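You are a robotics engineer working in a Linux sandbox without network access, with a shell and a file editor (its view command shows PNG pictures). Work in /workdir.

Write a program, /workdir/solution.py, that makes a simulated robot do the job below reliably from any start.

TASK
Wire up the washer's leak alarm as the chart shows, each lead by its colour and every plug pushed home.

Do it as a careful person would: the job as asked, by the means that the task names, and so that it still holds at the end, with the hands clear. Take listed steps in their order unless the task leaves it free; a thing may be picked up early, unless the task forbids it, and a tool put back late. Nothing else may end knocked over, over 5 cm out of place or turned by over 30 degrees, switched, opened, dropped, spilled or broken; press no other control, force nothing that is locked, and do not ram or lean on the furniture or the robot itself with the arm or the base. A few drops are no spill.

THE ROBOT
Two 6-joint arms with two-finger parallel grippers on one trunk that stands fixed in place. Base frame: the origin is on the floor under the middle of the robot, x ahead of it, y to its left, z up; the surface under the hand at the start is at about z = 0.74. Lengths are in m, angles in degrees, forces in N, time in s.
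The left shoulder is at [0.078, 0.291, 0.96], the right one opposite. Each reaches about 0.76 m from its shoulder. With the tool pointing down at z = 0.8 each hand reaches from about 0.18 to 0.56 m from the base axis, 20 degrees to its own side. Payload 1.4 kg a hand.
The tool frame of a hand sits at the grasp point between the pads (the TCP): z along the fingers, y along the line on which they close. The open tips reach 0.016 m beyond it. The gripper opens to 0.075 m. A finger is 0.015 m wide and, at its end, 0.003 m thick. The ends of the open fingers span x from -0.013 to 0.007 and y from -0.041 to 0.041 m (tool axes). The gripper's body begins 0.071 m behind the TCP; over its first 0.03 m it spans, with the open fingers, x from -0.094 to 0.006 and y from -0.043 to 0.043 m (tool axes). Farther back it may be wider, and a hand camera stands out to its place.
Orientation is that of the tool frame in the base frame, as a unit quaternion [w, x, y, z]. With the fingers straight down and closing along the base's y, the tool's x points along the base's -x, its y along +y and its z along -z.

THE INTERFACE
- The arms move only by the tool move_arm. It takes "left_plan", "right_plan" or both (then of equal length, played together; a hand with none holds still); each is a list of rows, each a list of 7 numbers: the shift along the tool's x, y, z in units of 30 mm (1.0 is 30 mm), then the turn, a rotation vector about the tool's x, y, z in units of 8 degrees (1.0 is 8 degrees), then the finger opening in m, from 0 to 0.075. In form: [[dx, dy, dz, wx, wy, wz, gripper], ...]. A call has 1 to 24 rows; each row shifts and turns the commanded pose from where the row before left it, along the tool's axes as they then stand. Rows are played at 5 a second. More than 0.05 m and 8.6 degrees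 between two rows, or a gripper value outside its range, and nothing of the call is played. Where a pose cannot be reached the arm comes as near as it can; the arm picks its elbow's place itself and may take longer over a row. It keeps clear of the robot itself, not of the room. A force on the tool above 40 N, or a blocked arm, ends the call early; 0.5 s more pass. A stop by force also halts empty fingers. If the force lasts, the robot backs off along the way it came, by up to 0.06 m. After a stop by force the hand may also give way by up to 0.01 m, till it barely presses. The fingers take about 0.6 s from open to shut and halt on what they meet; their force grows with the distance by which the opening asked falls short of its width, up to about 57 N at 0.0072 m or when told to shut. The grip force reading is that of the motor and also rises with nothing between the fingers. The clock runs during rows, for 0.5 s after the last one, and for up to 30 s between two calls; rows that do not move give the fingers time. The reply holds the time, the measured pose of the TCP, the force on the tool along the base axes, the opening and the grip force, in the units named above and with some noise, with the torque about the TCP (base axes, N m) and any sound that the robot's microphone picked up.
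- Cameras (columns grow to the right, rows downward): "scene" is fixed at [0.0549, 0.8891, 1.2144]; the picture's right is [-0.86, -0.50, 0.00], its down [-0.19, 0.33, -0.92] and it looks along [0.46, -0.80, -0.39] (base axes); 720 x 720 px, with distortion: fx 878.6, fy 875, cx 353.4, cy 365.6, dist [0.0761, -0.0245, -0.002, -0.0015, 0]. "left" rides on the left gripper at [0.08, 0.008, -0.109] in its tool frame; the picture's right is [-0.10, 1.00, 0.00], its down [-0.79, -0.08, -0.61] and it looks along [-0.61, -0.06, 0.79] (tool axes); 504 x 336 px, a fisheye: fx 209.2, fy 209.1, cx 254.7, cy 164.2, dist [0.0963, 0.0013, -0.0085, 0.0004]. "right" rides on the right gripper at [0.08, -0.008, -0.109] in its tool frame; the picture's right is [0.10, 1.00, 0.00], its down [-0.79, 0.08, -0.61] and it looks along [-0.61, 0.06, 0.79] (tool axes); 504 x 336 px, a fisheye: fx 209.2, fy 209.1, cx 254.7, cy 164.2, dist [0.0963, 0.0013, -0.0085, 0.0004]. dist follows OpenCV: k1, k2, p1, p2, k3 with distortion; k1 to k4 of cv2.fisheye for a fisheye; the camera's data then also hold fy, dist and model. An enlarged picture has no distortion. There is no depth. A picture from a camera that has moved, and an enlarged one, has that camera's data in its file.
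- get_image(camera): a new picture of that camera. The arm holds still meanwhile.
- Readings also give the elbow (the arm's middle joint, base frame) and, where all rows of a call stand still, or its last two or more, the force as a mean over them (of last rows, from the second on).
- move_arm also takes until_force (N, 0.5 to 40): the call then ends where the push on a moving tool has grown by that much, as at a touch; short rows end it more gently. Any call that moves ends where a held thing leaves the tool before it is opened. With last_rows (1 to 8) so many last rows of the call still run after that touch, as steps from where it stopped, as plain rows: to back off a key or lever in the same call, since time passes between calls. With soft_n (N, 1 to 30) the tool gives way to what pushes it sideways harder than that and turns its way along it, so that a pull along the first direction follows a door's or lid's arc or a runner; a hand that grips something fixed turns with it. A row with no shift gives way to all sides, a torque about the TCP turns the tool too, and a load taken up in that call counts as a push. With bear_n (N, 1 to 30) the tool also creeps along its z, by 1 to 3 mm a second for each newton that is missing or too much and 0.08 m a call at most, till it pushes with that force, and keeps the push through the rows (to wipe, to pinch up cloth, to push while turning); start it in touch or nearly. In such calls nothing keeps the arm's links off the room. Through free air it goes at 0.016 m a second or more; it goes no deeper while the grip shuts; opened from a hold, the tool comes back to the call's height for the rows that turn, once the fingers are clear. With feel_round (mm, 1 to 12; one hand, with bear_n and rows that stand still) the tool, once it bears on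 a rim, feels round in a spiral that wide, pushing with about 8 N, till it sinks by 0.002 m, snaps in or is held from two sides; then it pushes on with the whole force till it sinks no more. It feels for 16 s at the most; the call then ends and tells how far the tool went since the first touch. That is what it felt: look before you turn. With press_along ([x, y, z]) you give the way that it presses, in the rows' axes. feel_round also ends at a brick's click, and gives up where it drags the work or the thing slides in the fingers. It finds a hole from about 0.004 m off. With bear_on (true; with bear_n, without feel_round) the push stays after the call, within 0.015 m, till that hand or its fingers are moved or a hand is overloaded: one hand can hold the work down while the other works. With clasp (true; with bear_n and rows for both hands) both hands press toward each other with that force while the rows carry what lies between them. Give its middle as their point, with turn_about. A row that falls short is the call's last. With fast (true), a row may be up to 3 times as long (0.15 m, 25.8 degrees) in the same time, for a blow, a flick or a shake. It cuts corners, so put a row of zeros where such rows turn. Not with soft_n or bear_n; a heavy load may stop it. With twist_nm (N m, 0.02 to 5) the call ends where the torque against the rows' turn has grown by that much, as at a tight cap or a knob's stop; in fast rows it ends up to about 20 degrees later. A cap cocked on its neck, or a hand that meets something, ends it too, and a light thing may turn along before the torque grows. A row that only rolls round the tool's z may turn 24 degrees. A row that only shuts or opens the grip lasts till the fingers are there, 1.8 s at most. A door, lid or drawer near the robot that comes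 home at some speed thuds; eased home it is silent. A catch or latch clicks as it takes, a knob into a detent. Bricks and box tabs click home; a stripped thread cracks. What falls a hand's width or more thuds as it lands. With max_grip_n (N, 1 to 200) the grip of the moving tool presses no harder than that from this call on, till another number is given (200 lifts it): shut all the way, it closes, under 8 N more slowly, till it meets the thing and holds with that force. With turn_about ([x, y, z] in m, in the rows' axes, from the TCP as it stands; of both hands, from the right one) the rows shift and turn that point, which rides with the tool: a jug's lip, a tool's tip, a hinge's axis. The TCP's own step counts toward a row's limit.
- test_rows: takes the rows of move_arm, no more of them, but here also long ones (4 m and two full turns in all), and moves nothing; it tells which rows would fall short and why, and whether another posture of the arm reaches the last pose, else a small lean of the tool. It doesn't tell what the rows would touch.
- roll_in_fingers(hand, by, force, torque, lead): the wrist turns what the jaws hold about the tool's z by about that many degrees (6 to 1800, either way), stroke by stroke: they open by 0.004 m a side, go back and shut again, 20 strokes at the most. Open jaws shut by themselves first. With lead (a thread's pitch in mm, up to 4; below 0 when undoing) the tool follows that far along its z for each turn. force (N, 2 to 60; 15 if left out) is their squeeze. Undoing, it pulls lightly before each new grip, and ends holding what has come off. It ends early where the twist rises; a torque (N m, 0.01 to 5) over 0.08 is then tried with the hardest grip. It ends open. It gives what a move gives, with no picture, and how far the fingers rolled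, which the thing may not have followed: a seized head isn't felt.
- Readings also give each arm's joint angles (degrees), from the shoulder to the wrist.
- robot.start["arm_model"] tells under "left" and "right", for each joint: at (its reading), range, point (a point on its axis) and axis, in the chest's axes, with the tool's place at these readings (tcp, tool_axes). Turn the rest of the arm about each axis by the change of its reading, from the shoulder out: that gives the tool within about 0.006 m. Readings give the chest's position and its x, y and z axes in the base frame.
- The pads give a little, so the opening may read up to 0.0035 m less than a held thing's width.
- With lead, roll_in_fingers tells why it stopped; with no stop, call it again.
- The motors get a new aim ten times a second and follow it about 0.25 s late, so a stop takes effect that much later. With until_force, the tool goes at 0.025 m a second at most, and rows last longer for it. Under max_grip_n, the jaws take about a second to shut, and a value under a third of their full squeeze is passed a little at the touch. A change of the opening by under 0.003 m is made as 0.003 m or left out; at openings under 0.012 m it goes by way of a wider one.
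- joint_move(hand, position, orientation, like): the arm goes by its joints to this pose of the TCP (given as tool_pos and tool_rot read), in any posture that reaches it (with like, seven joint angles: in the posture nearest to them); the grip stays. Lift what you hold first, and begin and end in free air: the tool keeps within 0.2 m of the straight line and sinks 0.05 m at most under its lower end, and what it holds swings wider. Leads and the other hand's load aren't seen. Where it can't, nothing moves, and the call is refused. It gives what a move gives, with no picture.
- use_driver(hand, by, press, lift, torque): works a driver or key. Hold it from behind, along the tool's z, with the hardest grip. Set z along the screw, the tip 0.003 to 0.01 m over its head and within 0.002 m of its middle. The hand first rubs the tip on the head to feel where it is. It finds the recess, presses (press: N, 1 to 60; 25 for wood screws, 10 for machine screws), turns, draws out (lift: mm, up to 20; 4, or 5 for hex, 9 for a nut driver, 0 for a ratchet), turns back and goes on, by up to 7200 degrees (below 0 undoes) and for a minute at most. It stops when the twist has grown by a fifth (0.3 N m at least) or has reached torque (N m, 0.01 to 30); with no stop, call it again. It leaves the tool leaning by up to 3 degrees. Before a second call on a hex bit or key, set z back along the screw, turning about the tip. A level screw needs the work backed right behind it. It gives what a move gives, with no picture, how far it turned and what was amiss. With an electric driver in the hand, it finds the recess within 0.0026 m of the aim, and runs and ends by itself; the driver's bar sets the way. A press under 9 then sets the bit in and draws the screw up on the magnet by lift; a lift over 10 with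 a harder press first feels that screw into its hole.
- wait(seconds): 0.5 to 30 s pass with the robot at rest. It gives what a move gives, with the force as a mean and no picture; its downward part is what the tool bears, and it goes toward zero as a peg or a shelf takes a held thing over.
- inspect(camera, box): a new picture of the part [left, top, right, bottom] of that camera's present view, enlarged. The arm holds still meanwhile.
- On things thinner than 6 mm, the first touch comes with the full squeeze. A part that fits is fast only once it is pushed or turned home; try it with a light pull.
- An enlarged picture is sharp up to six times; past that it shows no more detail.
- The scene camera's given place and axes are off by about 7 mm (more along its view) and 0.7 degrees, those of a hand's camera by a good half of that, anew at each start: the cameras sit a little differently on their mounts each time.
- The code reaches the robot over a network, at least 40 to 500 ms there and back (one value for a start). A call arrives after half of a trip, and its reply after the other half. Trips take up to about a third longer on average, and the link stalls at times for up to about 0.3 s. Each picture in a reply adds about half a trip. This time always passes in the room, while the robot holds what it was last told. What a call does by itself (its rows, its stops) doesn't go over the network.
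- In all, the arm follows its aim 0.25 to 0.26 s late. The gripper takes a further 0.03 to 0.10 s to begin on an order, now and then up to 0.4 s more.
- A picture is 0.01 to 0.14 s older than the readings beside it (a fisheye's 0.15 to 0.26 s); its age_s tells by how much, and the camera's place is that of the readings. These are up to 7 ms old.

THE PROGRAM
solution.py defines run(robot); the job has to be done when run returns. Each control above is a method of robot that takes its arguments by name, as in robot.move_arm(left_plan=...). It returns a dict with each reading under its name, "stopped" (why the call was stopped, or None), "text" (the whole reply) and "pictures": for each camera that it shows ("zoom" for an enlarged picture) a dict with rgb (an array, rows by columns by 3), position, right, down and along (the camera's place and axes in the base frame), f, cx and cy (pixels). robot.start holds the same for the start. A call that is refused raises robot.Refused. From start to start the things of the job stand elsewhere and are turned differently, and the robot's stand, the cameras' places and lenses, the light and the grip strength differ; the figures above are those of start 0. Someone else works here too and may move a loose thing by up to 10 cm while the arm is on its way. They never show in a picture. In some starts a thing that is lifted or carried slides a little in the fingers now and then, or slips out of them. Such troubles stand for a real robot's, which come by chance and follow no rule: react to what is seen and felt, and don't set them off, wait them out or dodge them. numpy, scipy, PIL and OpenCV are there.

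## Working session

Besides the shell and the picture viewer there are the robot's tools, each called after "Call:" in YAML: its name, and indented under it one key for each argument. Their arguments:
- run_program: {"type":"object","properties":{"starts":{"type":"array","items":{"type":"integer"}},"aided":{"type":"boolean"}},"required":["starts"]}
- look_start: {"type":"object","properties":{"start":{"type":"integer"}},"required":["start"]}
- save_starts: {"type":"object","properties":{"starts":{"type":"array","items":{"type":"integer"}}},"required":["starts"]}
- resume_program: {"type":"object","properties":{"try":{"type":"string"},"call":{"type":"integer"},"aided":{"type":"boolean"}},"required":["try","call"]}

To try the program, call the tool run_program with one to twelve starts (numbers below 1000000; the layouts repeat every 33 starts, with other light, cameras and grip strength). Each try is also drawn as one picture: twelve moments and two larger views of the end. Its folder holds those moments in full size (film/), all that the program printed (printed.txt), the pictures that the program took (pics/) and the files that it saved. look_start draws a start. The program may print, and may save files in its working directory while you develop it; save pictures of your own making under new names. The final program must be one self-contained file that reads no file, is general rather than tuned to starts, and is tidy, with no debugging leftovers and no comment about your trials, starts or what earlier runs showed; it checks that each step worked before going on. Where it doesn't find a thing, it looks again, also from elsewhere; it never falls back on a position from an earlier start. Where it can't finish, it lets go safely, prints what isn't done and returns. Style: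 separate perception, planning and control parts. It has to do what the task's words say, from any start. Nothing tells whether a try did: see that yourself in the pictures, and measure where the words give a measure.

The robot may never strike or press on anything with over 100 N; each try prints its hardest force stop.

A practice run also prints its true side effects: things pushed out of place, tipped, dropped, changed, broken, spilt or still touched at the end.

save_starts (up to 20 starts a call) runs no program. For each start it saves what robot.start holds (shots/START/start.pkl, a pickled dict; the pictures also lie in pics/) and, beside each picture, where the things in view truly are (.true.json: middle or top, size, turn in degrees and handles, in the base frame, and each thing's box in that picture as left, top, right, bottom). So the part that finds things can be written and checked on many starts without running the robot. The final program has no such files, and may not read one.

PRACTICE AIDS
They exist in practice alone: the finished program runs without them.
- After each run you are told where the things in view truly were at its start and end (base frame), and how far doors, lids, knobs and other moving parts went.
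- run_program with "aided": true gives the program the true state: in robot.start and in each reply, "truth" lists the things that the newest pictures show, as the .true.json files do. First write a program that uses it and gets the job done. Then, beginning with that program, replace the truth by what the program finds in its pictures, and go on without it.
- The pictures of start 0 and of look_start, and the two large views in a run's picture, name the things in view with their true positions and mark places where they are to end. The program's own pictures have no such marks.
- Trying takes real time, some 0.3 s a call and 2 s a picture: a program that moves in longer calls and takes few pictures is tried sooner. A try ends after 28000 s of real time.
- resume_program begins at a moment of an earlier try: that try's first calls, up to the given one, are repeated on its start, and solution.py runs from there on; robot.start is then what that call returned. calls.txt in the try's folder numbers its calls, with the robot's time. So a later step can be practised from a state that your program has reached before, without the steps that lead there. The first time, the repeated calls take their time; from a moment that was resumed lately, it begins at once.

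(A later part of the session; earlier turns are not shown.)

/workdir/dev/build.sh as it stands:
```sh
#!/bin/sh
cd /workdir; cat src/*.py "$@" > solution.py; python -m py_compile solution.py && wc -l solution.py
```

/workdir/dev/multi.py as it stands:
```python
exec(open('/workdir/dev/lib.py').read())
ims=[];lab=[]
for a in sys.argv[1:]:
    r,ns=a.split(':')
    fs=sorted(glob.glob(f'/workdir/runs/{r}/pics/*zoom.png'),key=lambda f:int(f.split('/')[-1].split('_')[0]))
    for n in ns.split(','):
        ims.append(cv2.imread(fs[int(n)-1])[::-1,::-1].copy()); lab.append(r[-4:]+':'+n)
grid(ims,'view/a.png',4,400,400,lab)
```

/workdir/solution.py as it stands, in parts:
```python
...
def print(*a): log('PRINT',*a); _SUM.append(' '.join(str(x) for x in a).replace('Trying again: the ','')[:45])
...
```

```bash
cd /workdir && awk -F'[][ ]' '$2>=404 && $2<=432' runs/064_start1027/log.txt | cut -c1-170; echo; awk -F'[][ ]' '$2>=222 && $2<=256' runs/064_start1044/log.txt | cut -c1-170
```

```text
[404 p149]   survey [0.67 0.48] red 0.703,0.399 -36 s1.42 c0.00; red 0.754,0.474 -36 s1.39 c0.00
[404 p149] shift ===== red left [0.601 0.555] yaw 22 tilt 37 behind 0.180 TO [0.345 0.459] yaw 2  plug [0.53 0.47]
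[408 p150]   settle [ 0.8 -0.   1.3] [-0. -0.  0.]
[411 p151]   touch -2:-1.8/4.1 -6:-1.9/4.1 fwd -1.2
[412 p151]    follow 2 F [-1.6, -0.8, 2.5] w 0.0 gf 41.4 lag 0.8
[412 p151]   grip w 0.0 z 17.2 F [-1.6, -0.8, 2.5]
[413 p151]    follow 2 F [-1.1, -0.7, 2.0] w 0.0 gf 41.2 lag 0.2
[416 p151]    follow 2 F [-3.5, -1.8, 4.9] w 0.8 gf 57.7 lag 1.4
[416 p151]   grip w 0.8 z 16.2 F [-3.5, -1.8, 4.9]
[417 p151]    follow 2 F [-3.6, -1.7, 5.2] w 0.8 gf 58.0 lag 1.4
[417 p151]   grip w 0.8 z 16.2 F [-3.6, -1.7, 5.2]
[418 p151]    follow 1 F [-0.9, -1.4, -1.2] w 0.5 gf 58.4 lag 1.5
[419 p151]    follow 17 F [-0.1, -0.3, -1.1] w 0.5 gf 57.8 lag 1.9
[420 p151]    follow 11 F [1.2, 0.9, -1.2] w 0.3 gf 58.4 lag 2.2
[421 p151]    follow 5 F [0.3, -0.1, 0.6] w 0.0 gf 49.2 lag 1.0
[422 p151]    follow 2 F [-1.4, -0.8, 2.5] w 0.0 gf 49.4 lag 0.7
[426 p152]   survey [0.62 0.54] red 0.487,0.409 24 s1.40 c0.00; red 0.516,0.443 -4 s1.39 c0.00
[426 p152] connect ===== red -> controller hot left [0.487 0.409] yaw 24 tilt 30 behind 0.000
[428 p153]   measure_plug [0.4954 0.4188 0.7441] [21.9 -0.6 -0.1] d [ 2.5 -0.8 -2.8]
[431 p153]   settle [1.4 0.1 1.4] [ 0.  -0.2  0. ]
[432 p154]   measure_plug [0.4951 0.4203 0.745 ] [22.1 -0.7 -0. ] d [ 2.6 -0.2 -1.9]

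[222 p83]   survey [0.41 0.07] gre 0.411,0.019 -4 s1.40 c0.00; gre 0.446,0.120 0 s1.30 c0.18
[222 p83] connect ===== green -> sensor right [0.411 0.019] yaw -4 tilt 30 behind 0.000
[225 p84]   measure_plug [0.4307 0.0169 0.7459] [-1.7 -3.   0. ] d [ 6.3  1.9 -1. ]
[227 p84]   settle [-1.1 -0.1 -2. ] [-0.2  0.3 -0.1]
[228 p85]   measure_plug [0.4311 0.0157 0.7471] [-2.2 -2.2 -0. ] d [0.5 1.5 0.2]
[230 p85]   touch -2:1.7/3.7 -6:1.5/6.9 fwd 1.0
[231 p85]   grip w 13.0 z 21.1 F [-0.2, -0.1, 6.3]
[232 p86]   fit_held [-18.6   0.3  27.6] -27.1 from [-20.3   0.   26.9] -30.3 q 1.00 1.00 0.66 dtip [-1.2  0.3 -0.7]
[232 p86]    hold [-15.7   0.2  25.4] -30.3 moved [-4.8  0.2 -0.9] setback 5.9 [-2.2 -0. ]
[236 p86]   touch -2:1.7/7.3 fwd -0.2
[237 p86]   grip w 13.0 z 21.4 F [-0.5, 0.4, 3.1]
[238 p87]   fit_held [-21.9  -0.2  28. ] -31.2 from [-22.1   0.   27.7] -29.8 q 1.00 0.50 0.78 dtip [-0.  -0.2 -0.8]
[238 p87]    hold [-22.4  -0.2  27.8] -29.8 moved [ 0.4 -0.2  0.1] setback 13.0 [-2.3 -0. ]
[242 p87] PRINT Trying again: the right arm did not get where it was sent
[248 p88]   measure_gap inf
[250 p89]   measure_gap inf
[252 p90]   measure_gap inf
[255 p91]   survey [0.58 0.45] red 0.665,0.512 -36 s1.43 c0.00; red 0.610,0.438 -36 s1.41 c0.00
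[255 p91] shift ===== red left [0.57  0.468] yaw -35 tilt 30 behind 0.050 TO [0.399 0.376] yaw -5  plug [0.45 0.37]
```

```bash
cd /workdir && dev/build.sh && python dev/unused.py && diff dev/final_058.py solution.py; grep -n -i -E "truth|pickle|open\(|debug|todo|trial|start[0-9 ]|earlier run" solution.py; echo ---; grep -n "#" solution.py | grep -v "# ===\|# ----" | cut -c1-175; rm -rf dev/src_065; cp -r src dev/src_065; cp solution.py dev/final_065.py; sed -n 1,40p solution.py
```

```text
2293 solution.py
unused top ['__matmul__', '__call__']
locate_chart {'row'}
attrs never read []
long [] trail []
3blank 0 end ' {setback}")\n    job.finish()\n'
[]
1469a1470
> LIGHT_GRIP, FULL_GRIP = 4.0, 200.0
1540c1541
<     def follow(self, path):
---
>     def follow(self, path, **options):
1545c1546
<             reply = self.call(self.robot.move_arm, **{self.side + "_plan": [row for row, _ in part]})
---
>             reply = self.call(self.robot.move_arm, **{self.side + "_plan": [row for row, _ in part]}, **options)
1617c1618
<     def grip(self, opening):
---
>     def grip(self, opening, force=FULL_GRIP):
1625c1626
<                 return self.follow([self.aim] * 2)
---
>                 return self.follow([self.aim] * 2, max_grip_n=force)
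1880a1882,1883
>         if handle.behind:
>             arm.grip(0.0, LIGHT_GRIP)  # so that a cable that holds back slips through instead of being tugged
555:    start = np.array([middle[0], middle[2], np.arctan2(guess.R[2, 0], -guess.R[0, 0])])
830:        start = eye + (hanging - eye) * (eye[2] - TABLE_Z - BODY_RADIUS * MM) / (eye[2] - hanging[2])
831:        start = self.cable_near(colour, start, yaw_of(-seat.R[:, 0]))
832:        cable = self.trace(colour, *start, CABLE_LENGTH - 0.01) if start else []
955:        ink[:, start:start + columns] = draw_letter(letter, columns, height)
---
16:# Geometry
145:# What the things look like (sizes in mm)
147:# Board frame: x into the front faces, y to the left along the row, z up; the origin is
148:# the controller's middle socket.
175:# Plug frame: x along the pin, the origin in the middle of the body's front.
181:CABLE_LENGTH = 0.37  # in m
183:# Finger frame (the tool's axes): the outer edge of a finger's back as (thickness, z), the corners of a
184:# finger as (x, distance from its pad, z), and the other parts of the hand as boxes.
186:FINGER_TIP = np.array([4.0, 0.0, 20.7]) * MM  # in m: the point that meets the table
192:    [(-94, -72, -105), (8, 72, -58)],  # slides
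193:    [(-78, -34, -230), (-8, 34, -105)],  # wrist
194:    [(58, -28, -135), (104, 28, -95)],  # camera
196:FINGER_SHIFT = np.array([1.0, -0.6, -10.0])  # of this frame from the one that the arm reports
199:DARK_EDGE = 0.225  # in m: nearer to the robot than this, the table itself may look black
202:    [(-11, -354, -38), (72, 279, -25)],  # base plate
203:    [(0, -334, -26), (62, 257, 36)],  # housings
204:    [(10, 105, 35), (52, 270, 70)],  # valve bodies
205:    [(6, -170, 35), (56, -117, 50)],  # horn
206:    [(6, -327, 35), (56, -274, 46)],  # probe
209:# Chart frame: x into the sheet, y to its left, z up along it; the origin is in the middle of its lower edge.
214:CHART_COLUMNS = [(143.7, 86.0), (-133.7, 103.0)]  # the controller's and the devices': middle, widest word
219:# Perception: the board's front
222:FACE_SCALE = 4.0  # pixels per mm in straightened views of the front
359:# Perception: colours, plugs and fingers
364:        "orange": (24, 9, 0.68)}  # middle and spread of the hue, least saturation
615:    LOOKS_RAISED = np.radians(2.4)  # the pitch that the shading of a plug's ends feigns
616:    TRUST = np.array([1.0, 0.0, 9.0])  # in what the grasp tells of the plug's place along, across and upward
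634:        faint = self.looked is not None and fit.seen < 0.55  # as a black plug is before a black housing
669:            if colour == "black":  # the rear of the plug is dark anyway, in the fingers' shade
687:# Perception: the leads on the table
690:# A score of 0 marks a plug that is not seen itself, but is expected at the end of its cable.
693:# Round the middle of a lying plug: where its colour should show (weight above 0) and where not.
697:# The same in space, for a close and slanting view from either end.
743:        self.maps["black"] *= 1 - cv2.dilate(coloured, disc(2))  # the blurred rim of a coloured lead looks grey
912:# Perception: the chart
986:# Planning: kinematics
990:STIFFNESS = np.array([80.0, 80.0, 80.0, 10.0, 10.0, 10.0])  # N m per radian
992:TRUNK_FRONT = 0.162  # how far ahead of the base a hand camera has to stay when it is low
1056:        self.fingers = self.mount.inv @ Pose(p=FINGER_SHIFT * MM)  # in the camera
1057:        self.errors = np.zeros(12)  # of the joint readings, and of the gripper on the wrist
1146:# Planning: where to look, what to take and which way to go
1149:OPEN = 0.024  # the fingers' opening round a plug
1152:HELD_TILTS = np.radians([10, 50])  # beyond these, the hand would meet the board or the table at a socket
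1153:GRIP_SETBACK = 12.0 * MM  # of the fingertips from a plug's middle, so that the fingers stay off the housings
1156:PLUG_WIDTHS = (0.0108, 0.0141)  # what the opening reads with a plug in the fingers
1160:# Where to pinch a lead: a point, the direction towards the plug's pin, and how far behind the plug's middle it is.
1219:        self.plugged = {}  # for each socket with a plug in it: whether that is known to be home
1220:        self.views = []  # of the table, the newest first
1221:        self.overlaps = set()  # pairs of colours whose first lead was seen on top of the second
1222:        self.snags = []  # points at which taking a lead went wrong or did not help
1223:        self.missed_places = []  # to which a plug was brought in vain
1465:# Control
1472:FRICTION = np.radians([0.17, 0.75, 0.4, 0.5, 0.4, 0.35])  # how far a joint trails its command
1487:FAULTS = (Setback, ValueError, cv2.error)  # a picture that shows too little may also upset a fit
1621:                self.follow([self.q] * 2)  # the robot forgets a pending push as the fingers open
1649:PUSHES = [(13, 0), (16, 0), (16, -2.5), (16, 2.5), (20, 0), (20, -3), (20, 3), (24, 0)]  # force, pitch in degrees
1651:SNUG_GAP, HOME_GAP = 1.2 * MM, 2.3 * MM  # the most that a plug seems to stand out at the very end, and when latched
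1661:        self.doubtful, self.pushed_again = set(), set()  # sockets
1883:            arm.grip(0.0, LIGHT_GRIP)  # so that a cable that holds back slips through instead of being tugged
2044:            self.wiggle(arm, hold, seat @ hold.pose.inv, seat, max(force, 20))  # the latch takes short of the end
"""Wires up the washer's leak alarm: every lead goes into its two sockets and is pushed home."""
import re
from collections import Counter, namedtuple
from contextlib import suppress
from itertools import combinations, product

import cv2
import numpy as np
from scipy.optimize import least_squares, linear_sum_assignment
from scipy.spatial.transform import Rotation

MM = 0.001
UP = np.array([0.0, 0.0, 1.0])

# ======================================================================================
# Geometry
# ======================================================================================


def unit(v):
    return v / np.linalg.norm(v, axis=-1, keepdims=True)


def rot(vector):
    return cv2.Rodrigues(np.asarray(vector, float))[0]


def rotvec(matrix):
    return Rotation.from_matrix(matrix).as_rotvec()


def heading(yaw):
    return np.stack([np.cos(yaw), np.sin(yaw), np.zeros_like(yaw)], -1)


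def yaw_of(vector):
    return np.arctan2(vector[..., 1], vector[..., 0])


def wrap(angle):
```

Call:
run_program:
  starts: [1048,1049,1050,1051,1052,1053,1054,1055,1056,1057,1058,1059]

```text
start 1048: the program ran to its end; ended at 740 s after 527 calls; force stops 0; side effects: none; picture: runs/065_start1048/film.png
truly, at the start (base frame, m): blue lead middle [0.31, 0.283, 0.743]; blue plug middle [0.421, 0.332, 0.747], turned -88.0 degrees; blue plug middle [0.424, 0.24, 0.747], turned -88.0 degrees; red lead middle [0.425, 0.563, 0.743]; red plug middle [0.545, 0.574, 0.747], turned -107.0 degrees; red plug middle [0.518, 0.486, 0.747], turned -107.0 degrees; yellow lead middle [0.369, -0.06, 0.743]; yellow plug middle [0.487, -0.03, 0.747], turned -98.0 degrees; yellow plug middle [0.474, -0.121, 0.747], turned -98.0 degrees; green lead middle [0.313, 0.117, 0.743]; green plug middle [0.409, 0.191, 0.747], turned -74.0 degrees; green plug middle [0.433, 0.103, 0.747], turned -74.0 degrees; black lead middle [0.523, -0.251, 0.743]; black plug middle [0.64, -0.269, 0.747], turned -122.0 degrees; black plug middle [0.592, -0.348, 0.747], turned -122.0 degrees
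truly, at the end (base frame, m): blue lead middle [0.417, 0.308, 0.759]; blue plug middle [0.524, 0.382, 0.778], turned -90.0 degrees; blue plug middle [0.524, 0.236, 0.778], turned -90.0 degrees; red lead middle [0.414, 0.247, 0.759]; red plug middle [0.524, 0.3, 0.778], turned -90.0 degrees; red plug middle [0.524, 0.196, 0.778], turned -90.0 degrees; yellow lead middle [0.418, 0.099, 0.761]; yellow plug middle [0.524, 0.156, 0.778], turned -90.0 degrees; yellow plug middle [0.524, 0.013, 0.778], turned -90.0 degrees; green lead middle [0.433, -0.012, 0.765]; green plug middle [0.524, 0.116, 0.778], turned -90.0 degrees; green plug middle [0.524, -0.143, 0.778], turned -91.0 degrees; black lead middle [0.441, 0.022, 0.773]; black plug middle [0.522, 0.076, 0.778], turned -90.0 degrees; black plug middle [0.522, -0.065, 0.778], turned -91.0 degrees
All leads are plugged in as the chart shows.

start 1049: the program ran to its end; ended at 915 s after 599 calls; force stops 0; side effects: none; picture: runs/065_start1049/film.png
truly, at the start (base frame, m): blue lead middle [0.238, 0.072, 0.744]; blue plug middle [0.349, 0.119, 0.747], turned -89.0 degrees; blue plug middle [0.351, 0.027, 0.747], turned -90.0 degrees; red lead middle [0.463, 0.459, 0.743]; red plug middle [0.584, 0.456, 0.747], turned -114.0 degrees; red plug middle [0.546, 0.372, 0.747], turned -114.0 degrees; yellow lead middle [0.302, -0.126, 0.743]; yellow plug middle [0.412, -0.076, 0.747], turned -88.0 degrees; yellow plug middle [0.415, -0.168, 0.747], turned -88.0 degrees; green lead middle [0.319, 0.009, 0.743]; green plug middle [0.43, 0.055, 0.747], turned -90.0 degrees; green plug middle [0.432, -0.037, 0.747], turned -90.0 degrees; black lead middle [0.527, -0.359, 0.743]; black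 plug middle [0.645, -0.346, 0.747], turned -107.0 degrees; black plug middle [0.619, -0.434, 0.747], turned -107.0 degrees
truly, at the end (base frame, m): blue lead middle [0.371, 0.228, 0.763]; blue plug middle [0.474, 0.282, 0.778], turned -90.0 degrees; blue plug middle [0.474, 0.136, 0.778], turned -90.0 degrees; red lead middle [0.365, 0.15, 0.772]; red plug middle [0.474, 0.096, 0.778], turned -90.0 degrees; red plug middle [0.474, 0.2, 0.778], turned 90.0 degrees; yellow lead middle [0.367, -0.015, 0.758]; yellow plug middle [0.474, 0.056, 0.778], turned -90.0 degrees; yellow plug middle [0.474, -0.087, 0.778], turned -90.0 degrees; green lead middle [0.383, -0.114, 0.763]; green plug middle [0.474, 0.016, 0.778], turned -89.0 degrees; green plug middle [0.474, -0.243, 0.778], turned -91.0 degrees; black lead middle [0.384, -0.09, 0.764]; black plug middle [0.472, -0.165, 0.778], turned -90.0 degrees; black plug middle [0.472, -0.024, 0.778], turned -89.0 degrees
Trying again: the left arm did not get where it was sent
All leads are plugged in as the chart shows.

start 1050: the program ran to its end; ended at 892 s after 590 calls; force stops 0; side effects: none; picture: runs/065_start1050/film.png
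truly, at the start (base frame, m): blue lead middle [0.239, 0.154, 0.744]; blue plug middle [0.348, 0.205, 0.747], turned -87.0 degrees; blue plug middle [0.353, 0.114, 0.747], turned -88.0 degrees; red lead middle [0.402, 0.441, 0.743]; red plug middle [0.522, 0.456, 0.747], turned -106.0 degrees; red plug middle [0.497, 0.367, 0.747], turned -106.0 degrees; yellow lead middle [0.289, -0.163, 0.743]; yellow plug middle [0.392, -0.099, 0.747], turned -80.0 degrees; yellow plug middle [0.407, -0.19, 0.747], turned -80.0 degrees; green lead middle [0.267, 0.098, 0.743]; green plug middle [0.373, 0.156, 0.747], turned -83.0 degrees; green plug middle [0.384, 0.065, 0.747], turned -83.0 degrees; black lead middle [0.5, -0.381, 0.743]; black plug middle [0.61, -0.336, 0.747], turned -91.0 degrees; black plug middle [0.609, -0.428, 0.747], turned -91.0 degrees
truly, at the end (base frame, m): blue lead middle [0.367, 0.207, 0.757]; blue plug middle [0.474, 0.282, 0.778], turned -90.0 degrees; blue plug middle [0.474, 0.136, 0.778], turned -90.0 degrees; red lead middle [0.368, 0.156, 0.774]; red plug middle [0.474, 0.096, 0.778], turned -90.0 degrees; red plug middle [0.474, 0.2, 0.778], turned 90.0 degrees; yellow lead middle [0.366, -0.015, 0.759]; yellow plug middle [0.474, 0.056, 0.778], turned -90.0 degrees; yellow plug middle [0.474, -0.087, 0.778], turned -90.0 degrees; green lead middle [0.385, -0.113, 0.758]; green plug middle [0.474, 0.016, 0.778], turned -90.0 degrees; green plug middle [0.474, -0.243, 0.778], turned -91.0 degrees; black lead middle [0.366, -0.096, 0.759]; black plug middle [0.472, -0.024, 0.778], turned -90.0 degrees; black plug middle [0.472, -0.165, 0.778], turned -90.0 degrees
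All leads are plugged in as the chart shows.

start 1051: the program ran to its end; ended at 1118 s after 785 calls; force stops 1, the hardest at 47 N; side effects: none; picture: runs/065_start1051/film.png
truly, at the start (base frame, m): blue lead middle [0.314, 0.137, 0.743]; blue plug middle [0.421, 0.193, 0.747], turned -85.0 degrees; blue plug middle [0.43, 0.101, 0.747], turned -85.0 degrees; red lead middle [0.487, 0.466, 0.743]; red plug middle [0.603, 0.431, 0.747], turned -129.0 degrees; red plug middle [0.545, 0.36, 0.747], turned -129.0 degrees; yellow lead middle [0.304, -0.217, 0.743]; yellow plug middle [0.418, -0.177, 0.747], turned -93.0 degrees; yellow plug middle [0.413, -0.269, 0.747], turned -93.0 degrees; green lead middle [0.313, -0.063, 0.743]; green plug middle [0.384, 0.034, 0.747], turned -58.0 degrees; green plug middle [0.432, -0.044, 0.747], turned -58.0 degrees; black lead middle [0.565, -0.355, 0.747]; black plug middle [0.674, -0.29, 0.747], turned -96.0 degrees; black plug middle [0.665, -0.382, 0.747], turned -96.0 degrees
truly, at the end (base frame, m): blue lead middle [0.367, 0.159, 0.759]; blue plug middle [0.474, 0.232, 0.778], turned -90.0 degrees; blue plug middle [0.474, 0.086, 0.778], turned -90.0 degrees; red lead middle [0.364, 0.096, 0.759]; red plug middle [0.474, 0.15, 0.778], turned -90.0 degrees; red plug middle [0.474, 0.046, 0.778], turned -90.0 degrees; yellow lead middle [0.367, -0.066, 0.758]; yellow plug middle [0.474, 0.006, 0.778], turned -90.0 degrees; yellow plug middle [0.474, -0.137, 0.778], turned -90.0 degrees; green lead middle [0.386, -0.169, 0.768]; green plug middle [0.474, -0.034, 0.778], turned -90.0 degrees; green plug middle [0.474, -0.292, 0.778], turned -91.0 degrees; black lead middle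 [0.376, -0.136, 0.78]; black plug middle [0.472, -0.215, 0.778], turned 90.0 degrees; black plug middle [0.472, -0.074, 0.778], turned -90.0 degrees
Trying again: the right arm did not get where it was sent
All leads are plugged in as the chart shows.

start 1052: the program ran to its end; ended at 1051 s after 711 calls; force stops 0; side effects: none; picture: runs/065_start1052/film.png
truly, at the start (base frame, m): blue lead middle [0.312, 0.294, 0.743]; blue plug middle [0.432, 0.281, 0.747], turned -119.0 degrees; blue plug middle [0.388, 0.2, 0.747], turned -119.0 degrees; red lead middle [0.565, 0.386, 0.747]; red plug middle [0.656, 0.392, 0.747], turned -85.0 degrees; red plug middle [0.664, 0.301, 0.747], turned -85.0 degrees; yellow lead middle [0.245, -0.052, 0.744]; yellow plug middle [0.363, -0.046, 0.747], turned -110.0 degrees; yellow plug middle [0.337, -0.134, 0.747], turned -108.0 degrees; green lead middle [0.284, 0.048, 0.745]; green plug middle [0.375, 0.127, 0.747], turned -72.0 degrees; green plug middle [0.405, 0.04, 0.747], turned -73.0 degrees; black lead middle [0.332, -0.32, 0.743]; black plug middle [0.422, -0.242, 0.747], turned -72.0 degrees; black plug middle [0.451, -0.33, 0.747], turned -72.0 degrees
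truly, at the end (base frame, m): blue lead middle [0.367, 0.259, 0.758]; blue plug middle [0.474, 0.332, 0.778], turned -90.0 degrees; blue plug middle [0.474, 0.186, 0.778], turned -90.0 degrees; red lead middle [0.374, 0.214, 0.756]; red plug middle [0.474, 0.25, 0.778], turned -90.0 degrees; red plug middle [0.474, 0.146, 0.778], turned 90.0 degrees; yellow lead middle [0.371, 0.013, 0.76]; yellow plug middle [0.474, 0.106, 0.778], turned -89.0 degrees; yellow plug middle [0.474, -0.037, 0.778], turned -90.0 degrees; green lead middle [0.383, -0.06, 0.764]; green plug middle [0.474, 0.066, 0.778], turned -90.0 degrees; green plug middle [0.474, -0.193, 0.778], turned -91.0 degrees; black lead middle [0.372, -0.023, 0.758]; black plug middle [0.472, 0.026, 0.778], turned -90.0 degrees; black plug middle [0.472, -0.115, 0.778], turned -90.0 degrees
All leads are plugged in as the chart shows.

start 1053: the program ran to its end; ended at 839 s after 559 calls; force stops 0; side effects: none; picture: runs/065_start1053/film.png
truly, at the start (base frame, m): blue lead middle [0.259, 0.218, 0.743]; blue plug middle [0.38, 0.224, 0.747], turned -110.0 degrees; blue plug middle [0.349, 0.137, 0.747], turned -110.0 degrees; red lead middle [0.43, 0.479, 0.743]; red plug middle [0.549, 0.502, 0.747], turned -102.0 degrees; red plug middle [0.531, 0.411, 0.747], turned -102.0 degrees; yellow lead middle [0.256, -0.077, 0.743]; yellow plug middle [0.348, 0.001, 0.747], turned -72.0 degrees; yellow plug middle [0.376, -0.086, 0.747], turned -72.0 degrees; green lead middle [0.313, 0.04, 0.744]; green plug middle [0.417, 0.104, 0.747], turned -85.0 degrees; green plug middle [0.425, 0.012, 0.747], turned -85.0 degrees; black lead middle [0.41, -0.362, 0.743]; black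 plug middle [0.529, -0.363, 0.747], turned -113.0 degrees; black plug middle [0.492, -0.448, 0.747], turned -113.0 degrees
truly, at the end (base frame, m): blue lead middle [0.367, 0.209, 0.759]; blue plug middle [0.474, 0.282, 0.778], turned -90.0 degrees; blue plug middle [0.474, 0.136, 0.778], turned -90.0 degrees; red lead middle [0.364, 0.147, 0.759]; red plug middle [0.474, 0.2, 0.778], turned -90.0 degrees; red plug middle [0.474, 0.096, 0.778], turned -90.0 degrees; yellow lead middle [0.367, -0.013, 0.759]; yellow plug middle [0.474, 0.056, 0.778], turned -90.0 degrees; yellow plug middle [0.474, -0.087, 0.778], turned -90.0 degrees; green lead middle [0.385, -0.121, 0.764]; green plug middle [0.474, 0.016, 0.778], turned -90.0 degrees; green plug middle [0.474, -0.243, 0.778], turned -91.0 degrees; black lead middle [0.372, -0.1, 0.772]; black plug middle [0.472, -0.165, 0.778], turned -92.0 degrees; black plug middle [0.472, -0.024, 0.778], turned -89.0 degrees
All leads are plugged in as the chart shows.

start 1054: the program ran to its end; ended at 1062 s after 716 calls; force stops 0; side effects: none; picture: runs/065_start1054/film.png
truly, at the start (base frame, m): blue lead middle [0.27, 0.028, 0.743]; blue plug middle [0.373, 0.093, 0.747], turned -79.0 degrees; blue plug middle [0.387, 0.002, 0.748], turned -80.0 degrees; red lead middle [0.612, 0.415, 0.743]; red plug middle [0.718, 0.474, 0.747], turned -84.0 degrees; red plug middle [0.728, 0.382, 0.747], turned -84.0 degrees; yellow lead middle [0.274, -0.066, 0.742]; yellow plug middle [0.39, -0.062, 0.747], turned -111.0 degrees; yellow plug middle [0.367, -0.147, 0.747], turned -110.0 degrees; green lead middle [0.366, 0.031, 0.747]; green plug middle [0.481, 0.079, 0.747], turned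 -96.0 degrees; green plug middle [0.47, -0.013, 0.747], turned -97.0 degrees; black lead middle [0.592, -0.425, 0.743]; black plug middle [0.655, -0.325, 0.747], turned -55.0 degrees; black plug middle [0.708, -0.4, 0.747], turned -55.0 degrees
truly, at the end (base frame, m): blue lead middle [0.417, 0.21, 0.759]; blue plug middle [0.524, 0.282, 0.778], turned -90.0 degrees; blue plug middle [0.524, 0.136, 0.778], turned -90.0 degrees; red lead middle [0.415, 0.147, 0.758]; red plug middle [0.524, 0.2, 0.778], turned -90.0 degrees; red plug middle [0.524, 0.096, 0.778], turned -90.0 degrees; yellow lead middle [0.417, -0.013, 0.759]; yellow plug middle [0.524, 0.056, 0.778], turned -90.0 degrees; yellow plug middle [0.524, -0.087, 0.778], turned -90.0 degrees; green lead middle [0.434, -0.118, 0.762]; green plug middle [0.524, 0.016, 0.778], turned -90.0 degrees; green plug middle [0.524, -0.243, 0.778], turned -90.0 degrees; black lead middle [0.416, -0.092, 0.76]; black plug middle [0.522, -0.024, 0.778], turned -90.0 degrees; black plug middle [0.522, -0.165, 0.778], turned -90.0 degrees
All leads are plugged in as the chart shows.

start 1055: the program ran to its end; ended at 906 s after 608 calls; force stops 0; side effects: none; picture: runs/065_start1055/film.png
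truly, at the start (base frame, m): blue lead middle [0.267, 0.13, 0.742]; blue plug middle [0.361, 0.213, 0.747], turned -65.0 degrees; blue plug middle [0.376, 0.142, 0.747], turned -59.0 degrees; red lead middle [0.627, 0.449, 0.747]; red plug middle [0.74, 0.441, 0.747], turned -108.0 degrees; red plug middle [0.711, 0.353, 0.747], turned -108.0 degrees; yellow lead middle [0.327, -0.04, 0.743]; yellow plug middle [0.436, 0.012, 0.747], turned -87.0 degrees; yellow plug middle [0.44, -0.08, 0.747], turned -87.0 degrees; green lead middle [0.351, 0.145, 0.744]; green plug middle [0.465, 0.177, 0.747], turned -94.0 degrees; green plug middle [0.46, 0.087, 0.747], turned -99.0 degrees; black lead middle [0.559, -0.32, 0.743]; black plug middle [0.676, -0.3, 0.747], turned -57.0 degrees
truly, at the end (base frame, m): blue lead middle [0.417, 0.31, 0.758]; blue plug middle [0.524, 0.382, 0.778], turned -90.0 degrees; blue plug middle [0.524, 0.236, 0.778], turned -90.0 degrees; red lead middle [0.423, 0.235, 0.776]; red plug middle [0.524, 0.196, 0.778], turned -90.0 degrees; red plug middle [0.524, 0.3, 0.778], turned 91.0 degrees; yellow lead middle [0.417, 0.085, 0.758]; yellow plug middle [0.524, 0.156, 0.778], turned -90.0 degrees; yellow plug middle [0.524, 0.013, 0.778], turned -90.0 degrees; green lead middle [0.434, -0.013, 0.761]; green plug middle [0.524, 0.116, 0.778], turned -90.0 degrees; green plug middle [0.524, -0.143, 0.778], turned -90.0 degrees; black lead middle [0.435, 0.017, 0.766]; black plug middle [0.522, -0.065, 0.778], turned -91.0 degrees; black plug middle [0.522, 0.076, 0.778], turned -90.0 degrees
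All leads are plugged in as the chart shows.

start 1056: the program ran to its end; ended at 1049 s after 615 calls; force stops 0; side effects: none; picture: runs/065_start1056/film.png
truly, at the start (base frame, m): blue lead middle [0.24, 0.174, 0.743]; blue plug middle [0.358, 0.201, 0.747], turned -99.0 degrees; blue plug middle [0.343, 0.111, 0.747], turned -99.0 degrees; red lead middle [0.402, 0.45, 0.743]; red plug middle [0.523, 0.459, 0.747], turned -108.0 degrees; red plug middle [0.494, 0.372, 0.747], turned -108.0 degrees; yellow lead middle [0.26, -0.032, 0.744]; yellow plug middle [0.369, 0.02, 0.747], turned -83.0 degrees; yellow plug middle [0.374, -0.065, 0.747], turned -85.0 degrees; green lead middle [0.307, 0.041, 0.743]; green plug middle [0.433, 0.065, 0.747], turned -103.0 degrees; green plug middle [0.398, -0.027, 0.747], turned -96.0 degrees; black lead middle [0.562, -0.363, 0.743]; black plug middle [0.661, -0.297, 0.747], turned -79.0 degrees; black plug middle [0.678, -0.388, 0.747], turned -79.0 degrees
truly, at the end (base frame, m): blue lead middle [0.367, 0.209, 0.758]; blue plug middle [0.474, 0.282, 0.778], turned -90.0 degrees; blue plug middle [0.474, 0.136, 0.778], turned -90.0 degrees; red lead middle [0.368, 0.157, 0.775]; red plug middle [0.474, 0.096, 0.778], turned -90.0 degrees; red plug middle [0.474, 0.2, 0.778], turned 90.0 degrees; yellow lead middle [0.367, -0.017, 0.758]; yellow plug middle [0.474, 0.056, 0.778], turned -90.0 degrees; yellow plug middle [0.474, -0.087, 0.778], turned -90.0 degrees; green lead middle [0.383, -0.113, 0.762]; green plug middle [0.474, 0.016, 0.778], turned -90.0 degrees; green plug middle [0.474, -0.243, 0.778], turned -90.0 degrees; black lead middle [0.367, -0.089, 0.761];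 black plug middle [0.472, -0.024, 0.778], turned -90.0 degrees; black plug middle [0.472, -0.165, 0.778], turned -90.0 degrees
All leads are plugged in as the chart shows.

start 1057: the program ran to its end; ended at 875 s after 606 calls; force stops 0; side effects: none; picture: runs/065_start1057/film.png
truly, at the start (base frame, m): blue lead middle [0.256, 0.118, 0.743]; blue plug middle [0.347, 0.198, 0.747], turned -72.0 degrees; blue plug middle [0.377, 0.11, 0.747], turned -72.0 degrees; red lead middle [0.333, 0.414, 0.743]; red plug middle [0.431, 0.485, 0.747], turned -77.0 degrees; red plug middle [0.452, 0.395, 0.747], turned -77.0 degrees; yellow lead middle [0.264, -0.163, 0.743]; yellow plug middle [0.354, -0.083, 0.747], turned -71.0 degrees; yellow plug middle [0.385, -0.17, 0.747], turned -71.0 degrees; green lead middle [0.299, -0.014, 0.743]; green plug middle [0.397, 0.057, 0.747], turned -77.0 degrees; green plug middle [0.418, -0.033, 0.747], turned -77.0 degrees; black lead middle [0.592, -0.279, 0.747]; black plug middle [0.703, -0.215, 0.747], turned -106.0 degrees; black plug middle [0.679, -0.304, 0.747], turned -106.0 degrees
truly, at the end (base frame, m): blue lead middle [0.366, 0.209, 0.759]; blue plug middle [0.474, 0.282, 0.778], turned -90.0 degrees; blue plug middle [0.474, 0.136, 0.778], turned -90.0 degrees; red lead middle [0.364, 0.147, 0.759]; red plug middle [0.474, 0.2, 0.778], turned -90.0 degrees; red plug middle [0.474, 0.096, 0.778], turned -90.0 degrees; yellow lead middle [0.367, -0.017, 0.759]; yellow plug middle [0.474, 0.056, 0.778], turned -90.0 degrees; yellow plug middle [0.474, -0.087, 0.778], turned -90.0 degrees; green lead middle [0.385, -0.11, 0.761]; green plug middle [0.474, 0.016, 0.778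], turned -90.0 degrees; green plug middle [0.474, -0.243, 0.778], turned -90.0 degrees; black lead middle [0.378, -0.128, 0.761]; black plug middle [0.472, -0.024, 0.778], turned -90.0 degrees; black plug middle [0.472, -0.165, 0.778], turned -90.0 degrees
Trying again: no room for the fingers at the black lead
Trying again: the black lead is not where it was seen
Trying again: a place is out of the right arm's reach
Trying again: the black lead is not where it was seen
Trying again: the robot refused: it found no way there; nothing moved
All leads are plugged in as the chart shows.

start 1058: the program ran to its end; ended at 801 s after 624 calls; force stops 0; side effects: none; picture: runs/065_start1058/film.png
truly, at the start (base frame, m): blue lead middle [0.359, 0.264, 0.743]; blue plug middle [0.473, 0.305, 0.747], turned -93.0 degrees; blue plug middle [0.469, 0.213, 0.747], turned -93.0 degrees; red lead middle [0.498, 0.446, 0.743]; red plug middle [0.565, 0.546, 0.747], turned -56.0 degrees; red plug middle [0.616, 0.47, 0.747], turned -56.0 degrees; yellow lead middle [0.301, -0.067, 0.743]; yellow plug middle [0.418, -0.037, 0.747], turned -98.0 degrees; yellow plug middle [0.406, -0.128, 0.747], turned -98.0 degrees; green lead middle [0.349, 0.103, 0.743]; green plug middle [0.458, 0.154, 0.747], turned -87.0 degrees; green plug middle [0.463, 0.063, 0.747], turned -87.0 degrees; black lead middle [0.393, -0.4, 0.743]; black plug middle [0.464, -0.304, 0.747], turned -59.0 degrees; black plug middle [0.511, -0.383, 0.747], turned -59.0 degrees
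truly, at the end (base frame, m): blue lead middle [0.417, 0.255, 0.757]; blue plug middle [0.524, 0.332, 0.778], turned -90.0 degrees; blue plug middle [0.524, 0.186, 0.778], turned -90.0 degrees; red lead middle [0.417, 0.205, 0.772]; red plug middle [0.524, 0.146, 0.778], turned -90.0 degrees; red plug middle [0.524, 0.25, 0.778], turned 90.0 degrees; yellow lead middle [0.417, 0.034, 0.758]; yellow plug middle [0.524, 0.106, 0.778], turned -90.0 degrees; yellow plug middle [0.524, -0.037, 0.778], turned -90.0 degrees; green lead middle [0.434, -0.061, 0.762]; green plug middle [0.524, 0.066, 0.778], turned -90.0 degrees; green plug middle [0.524, -0.193, 0.778], turned -90.0 degrees; black lead middle [0.416, -0.043, 0.76]; black plug middle [0.522, 0.026, 0.778], turned -90.0 degrees; black plug middle [0.522, -0.115, 0.779], turned -90.0 degrees
All leads are plugged in as the chart shows.

start 1059: the program ran to its end; ended at 1148 s after 622 calls; force stops 0; side effects: none; picture: runs/065_start1059/film.png
truly, at the start (base frame, m): blue lead middle [0.285, 0.028, 0.743]; blue plug middle [0.378, 0.106, 0.747], turned -72.0 degrees; blue plug middle [0.406, 0.019, 0.747], turned -72.0 degrees; red lead middle [0.371, 0.402, 0.743]; red plug middle [0.491, 0.422, 0.747], turned -103.0 degrees; red plug middle [0.47, 0.333, 0.747], turned -103.0 degrees; yellow lead middle [0.352, -0.142, 0.743]; yellow plug middle [0.459, -0.086, 0.747], turned -85.0 degrees; yellow plug middle [0.468, -0.177, 0.747], turned -85.0 degrees; green lead middle [0.356, 0.09, 0.744]; green plug middle [0.443, 0.174, 0.747], turned -69.0 degrees; green plug middle [0.477, 0.088, 0.747], turned -69.0 degrees; black lead middle [0.637, -0.434, 0.743]; black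 plug middle [0.703, -0.334, 0.747], turned -56.0 degrees; black plug middle [0.754, -0.411, 0.747], turned -56.0 degrees
truly, at the end (base frame, m): blue lead middle [0.417, 0.205, 0.759]; blue plug middle [0.524, 0.282, 0.778], turned -90.0 degrees; blue plug middle [0.524, 0.136, 0.778], turned -90.0 degrees; red lead middle [0.418, 0.149, 0.757]; red plug middle [0.524, 0.2, 0.778], turned -90.0 degrees; red plug middle [0.524, 0.096, 0.778], turned -90.0 degrees; yellow lead middle [0.416, -0.019, 0.759]; yellow plug middle [0.524, 0.056, 0.778], turned -90.0 degrees; yellow plug middle [0.524, -0.087, 0.778], turned -90.0 degrees; green lead middle [0.448, -0.109, 0.774]; green plug middle [0.524, -0.243, 0.778], turned -91.0 degrees; green plug middle [0.524, 0.016, 0.778], turned 90.0 degrees; black lead middle [0.416, -0.096, 0.762]; black plug middle [0.522, -0.024, 0.778], turned -89.0 degrees; black plug middle [0.521, -0.165, 0.779], turned -90.0 degrees
All leads are plugged in as the chart shows.
```

```bash
cd /workdir && cmp solution.py dev/final_065.py && cmp solution.py runs/065_start1051/solution.py && echo same; for r in runs/065_*; do awk -v r=$r '{ if ($4=="inspect") n++; if ($4=="joint_move") print r, "call", $1, "t", $2, "pic", n }' $r/calls.txt; done; ls runs/065_start1051/film; python - <<'EOF'
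import cv2,glob,numpy as np
ims=[]
for r in sorted(glob.glob('/workdir/runs/065_*')):
    im=cv2.imread(r+'/film.png')
    f=sorted(glob.glob(r+'/film/*'))
    print(r[-4:],im.shape,f[-1].split('/')[-1],cv2.imread(f[-1]).shape)
EOF
```

```text
same
runs/065_start1049 call 384 t 594.7 pic 146
runs/065_start1051 call 583 t 837.1 pic 210
00_0s.png
01_38s.png
02_83s.png
03_116s.png
04_171s.png
05_271s.png
06_376s.png
07_575s.png
08_676s.png
09_791s.png
10_973s.png
11_1118s.png
1048 (1000, 1280, 3) 11_740s.png (400, 640, 3)
1049 (1000, 1280, 3) 11_915s.png (400, 640, 3)
1050 (1000, 1280, 3) 11_892s.png (400, 640, 3)
1051 (1000, 1280, 3) 11_1118s.png (400, 640, 3)
1052 (1000, 1280, 3) 11_1051s.png (400, 640, 3)
1053 (1000, 1280, 3) 11_839s.png (400, 640, 3)
1054 (1000, 1280, 3) 11_1062s.png (400, 640, 3)
1055 (1000, 1280, 3) 11_906s.png (400, 640, 3)
1056 (1000, 1280, 3) 11_1049s.png (400, 640, 3)
1057 (1000, 1280, 3) 11_875s.png (400, 640, 3)
1058 (1000, 1280, 3) 11_801s.png (400, 640, 3)
1059 (1000, 1280, 3) 11_1148s.png (400, 640, 3)
```

View /workdir/runs/065_start1051/film.png

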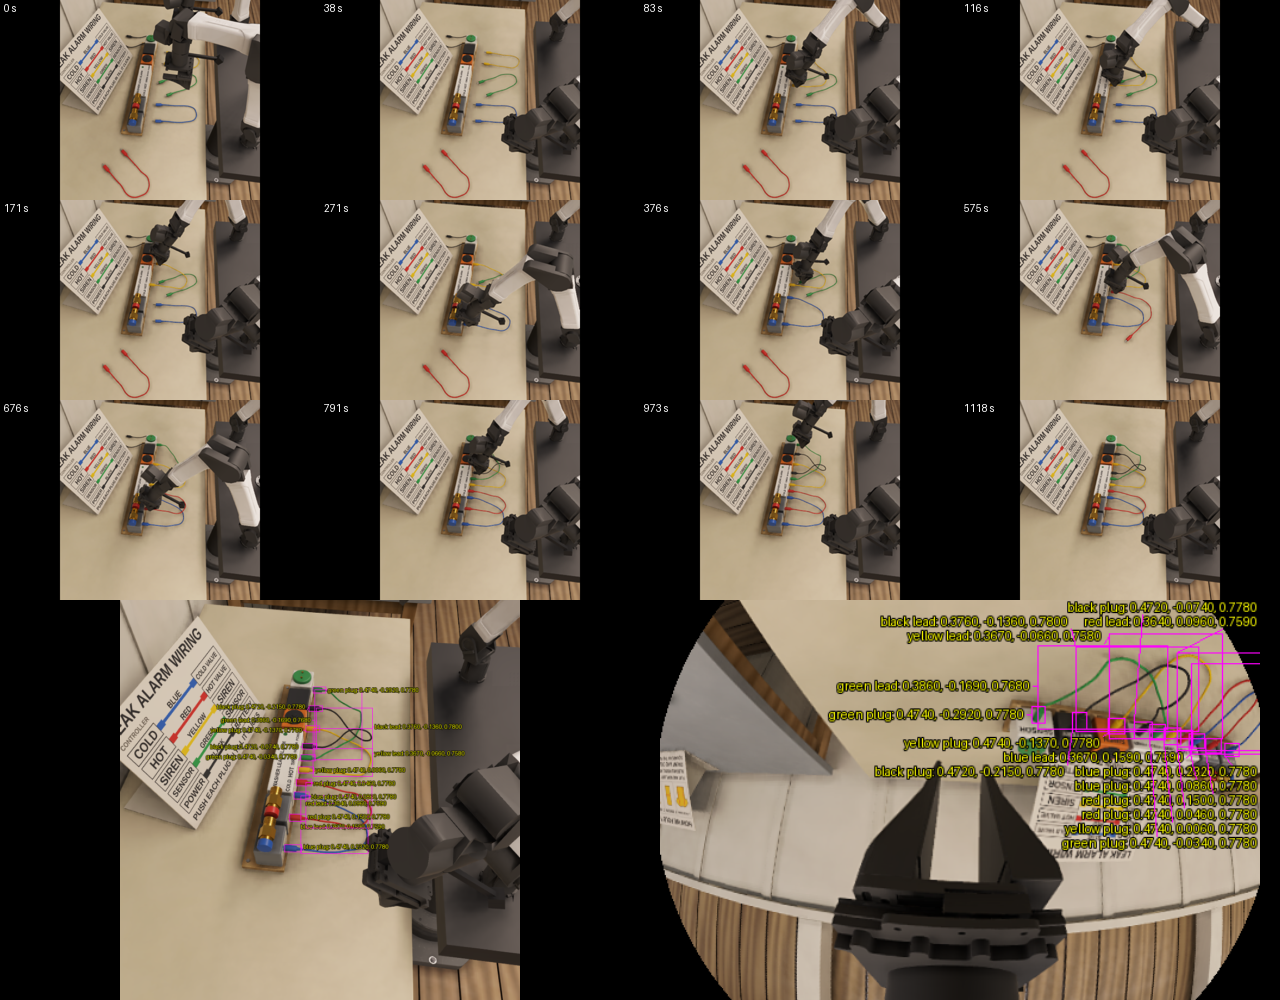

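```bash
cd /workdir && sed -n 570,592p runs/065_start1051/calls.txt | tr '\n' ';'; echo; python dev/multi.py 065_start1051:207,208,209,210,211,212,213,214 065_start1049:144,145,146,147
```

```text
570 818.5 s inspect;571 822.0 s move_arm;572 822.1 s inspect;573 823.7 s move_arm;574 824.7 s move_arm;575 824.9 s inspect;576 826.6 s move_arm;577 827.7 s move_arm;578 829.0 s move_arm;579 830.0 s move_arm;580 830.9 s move_arm;581 834.0 s move_arm;582 836.2 s move_arm;583 837.1 s joint_move;584 838.8 s move_arm;585 839.9 s move_arm;586 841.1 s move_arm;587 842.6 s move_arm;588 845.5 s move_arm;589 845.6 s inspect;590 849.1 s move_arm;591 849.2 s inspect;592 850.8 s move_arm;
```

View /workdir/view/a.png

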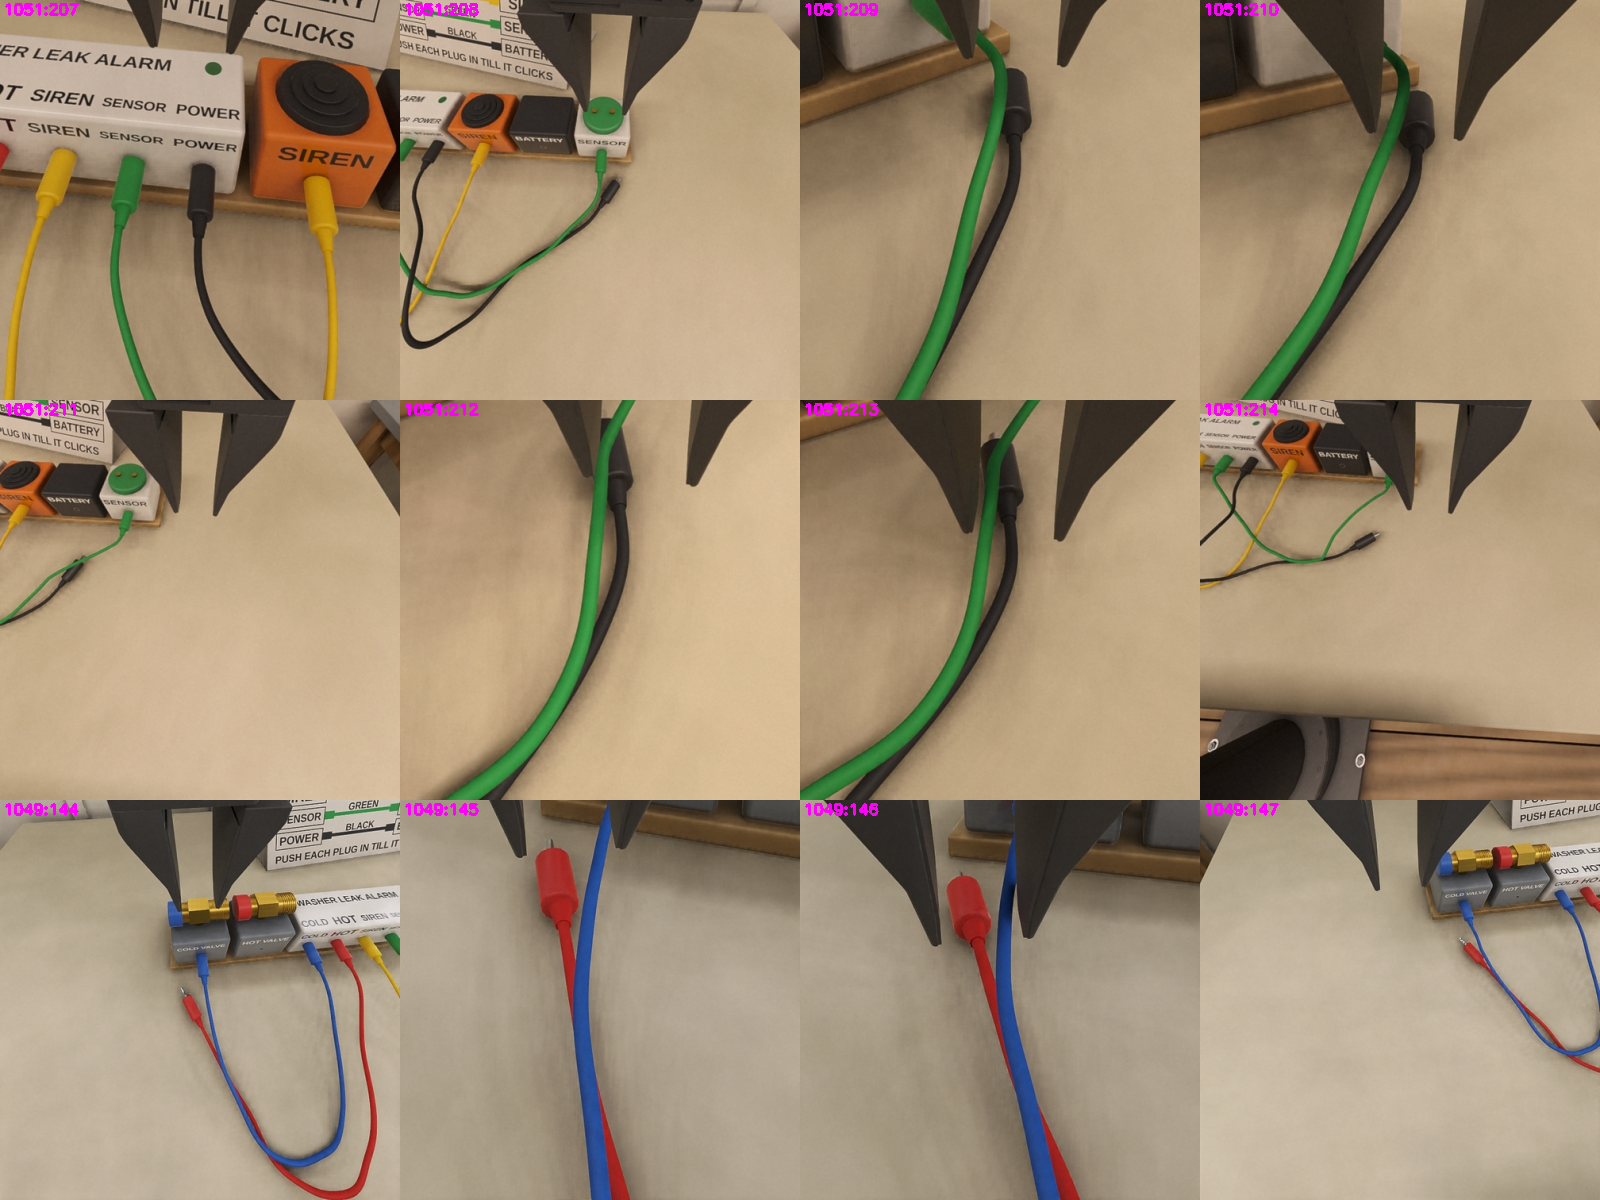

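```bash
cd /workdir && python - <<'EOF'
import cv2,glob,numpy as np
ims=[]
for r in sorted(glob.glob('/workdir/runs/065_*')):
    im=cv2.imread(sorted(glob.glob(r+'/film/*'))[-1])[:,120:520].copy()
    cv2.putText(im,r[-4:],(5,22),0,0.8,(255,0,255),2); ims.append(im)
cv2.imwrite('view/a.png',np.vstack([np.hstack(ims[i:i+4]) for i in (0,4,8)]))
EOF
cmp solution.py dev/final_065.py && python -m py_compile solution.py && echo final ok
```

```text
final ok
```

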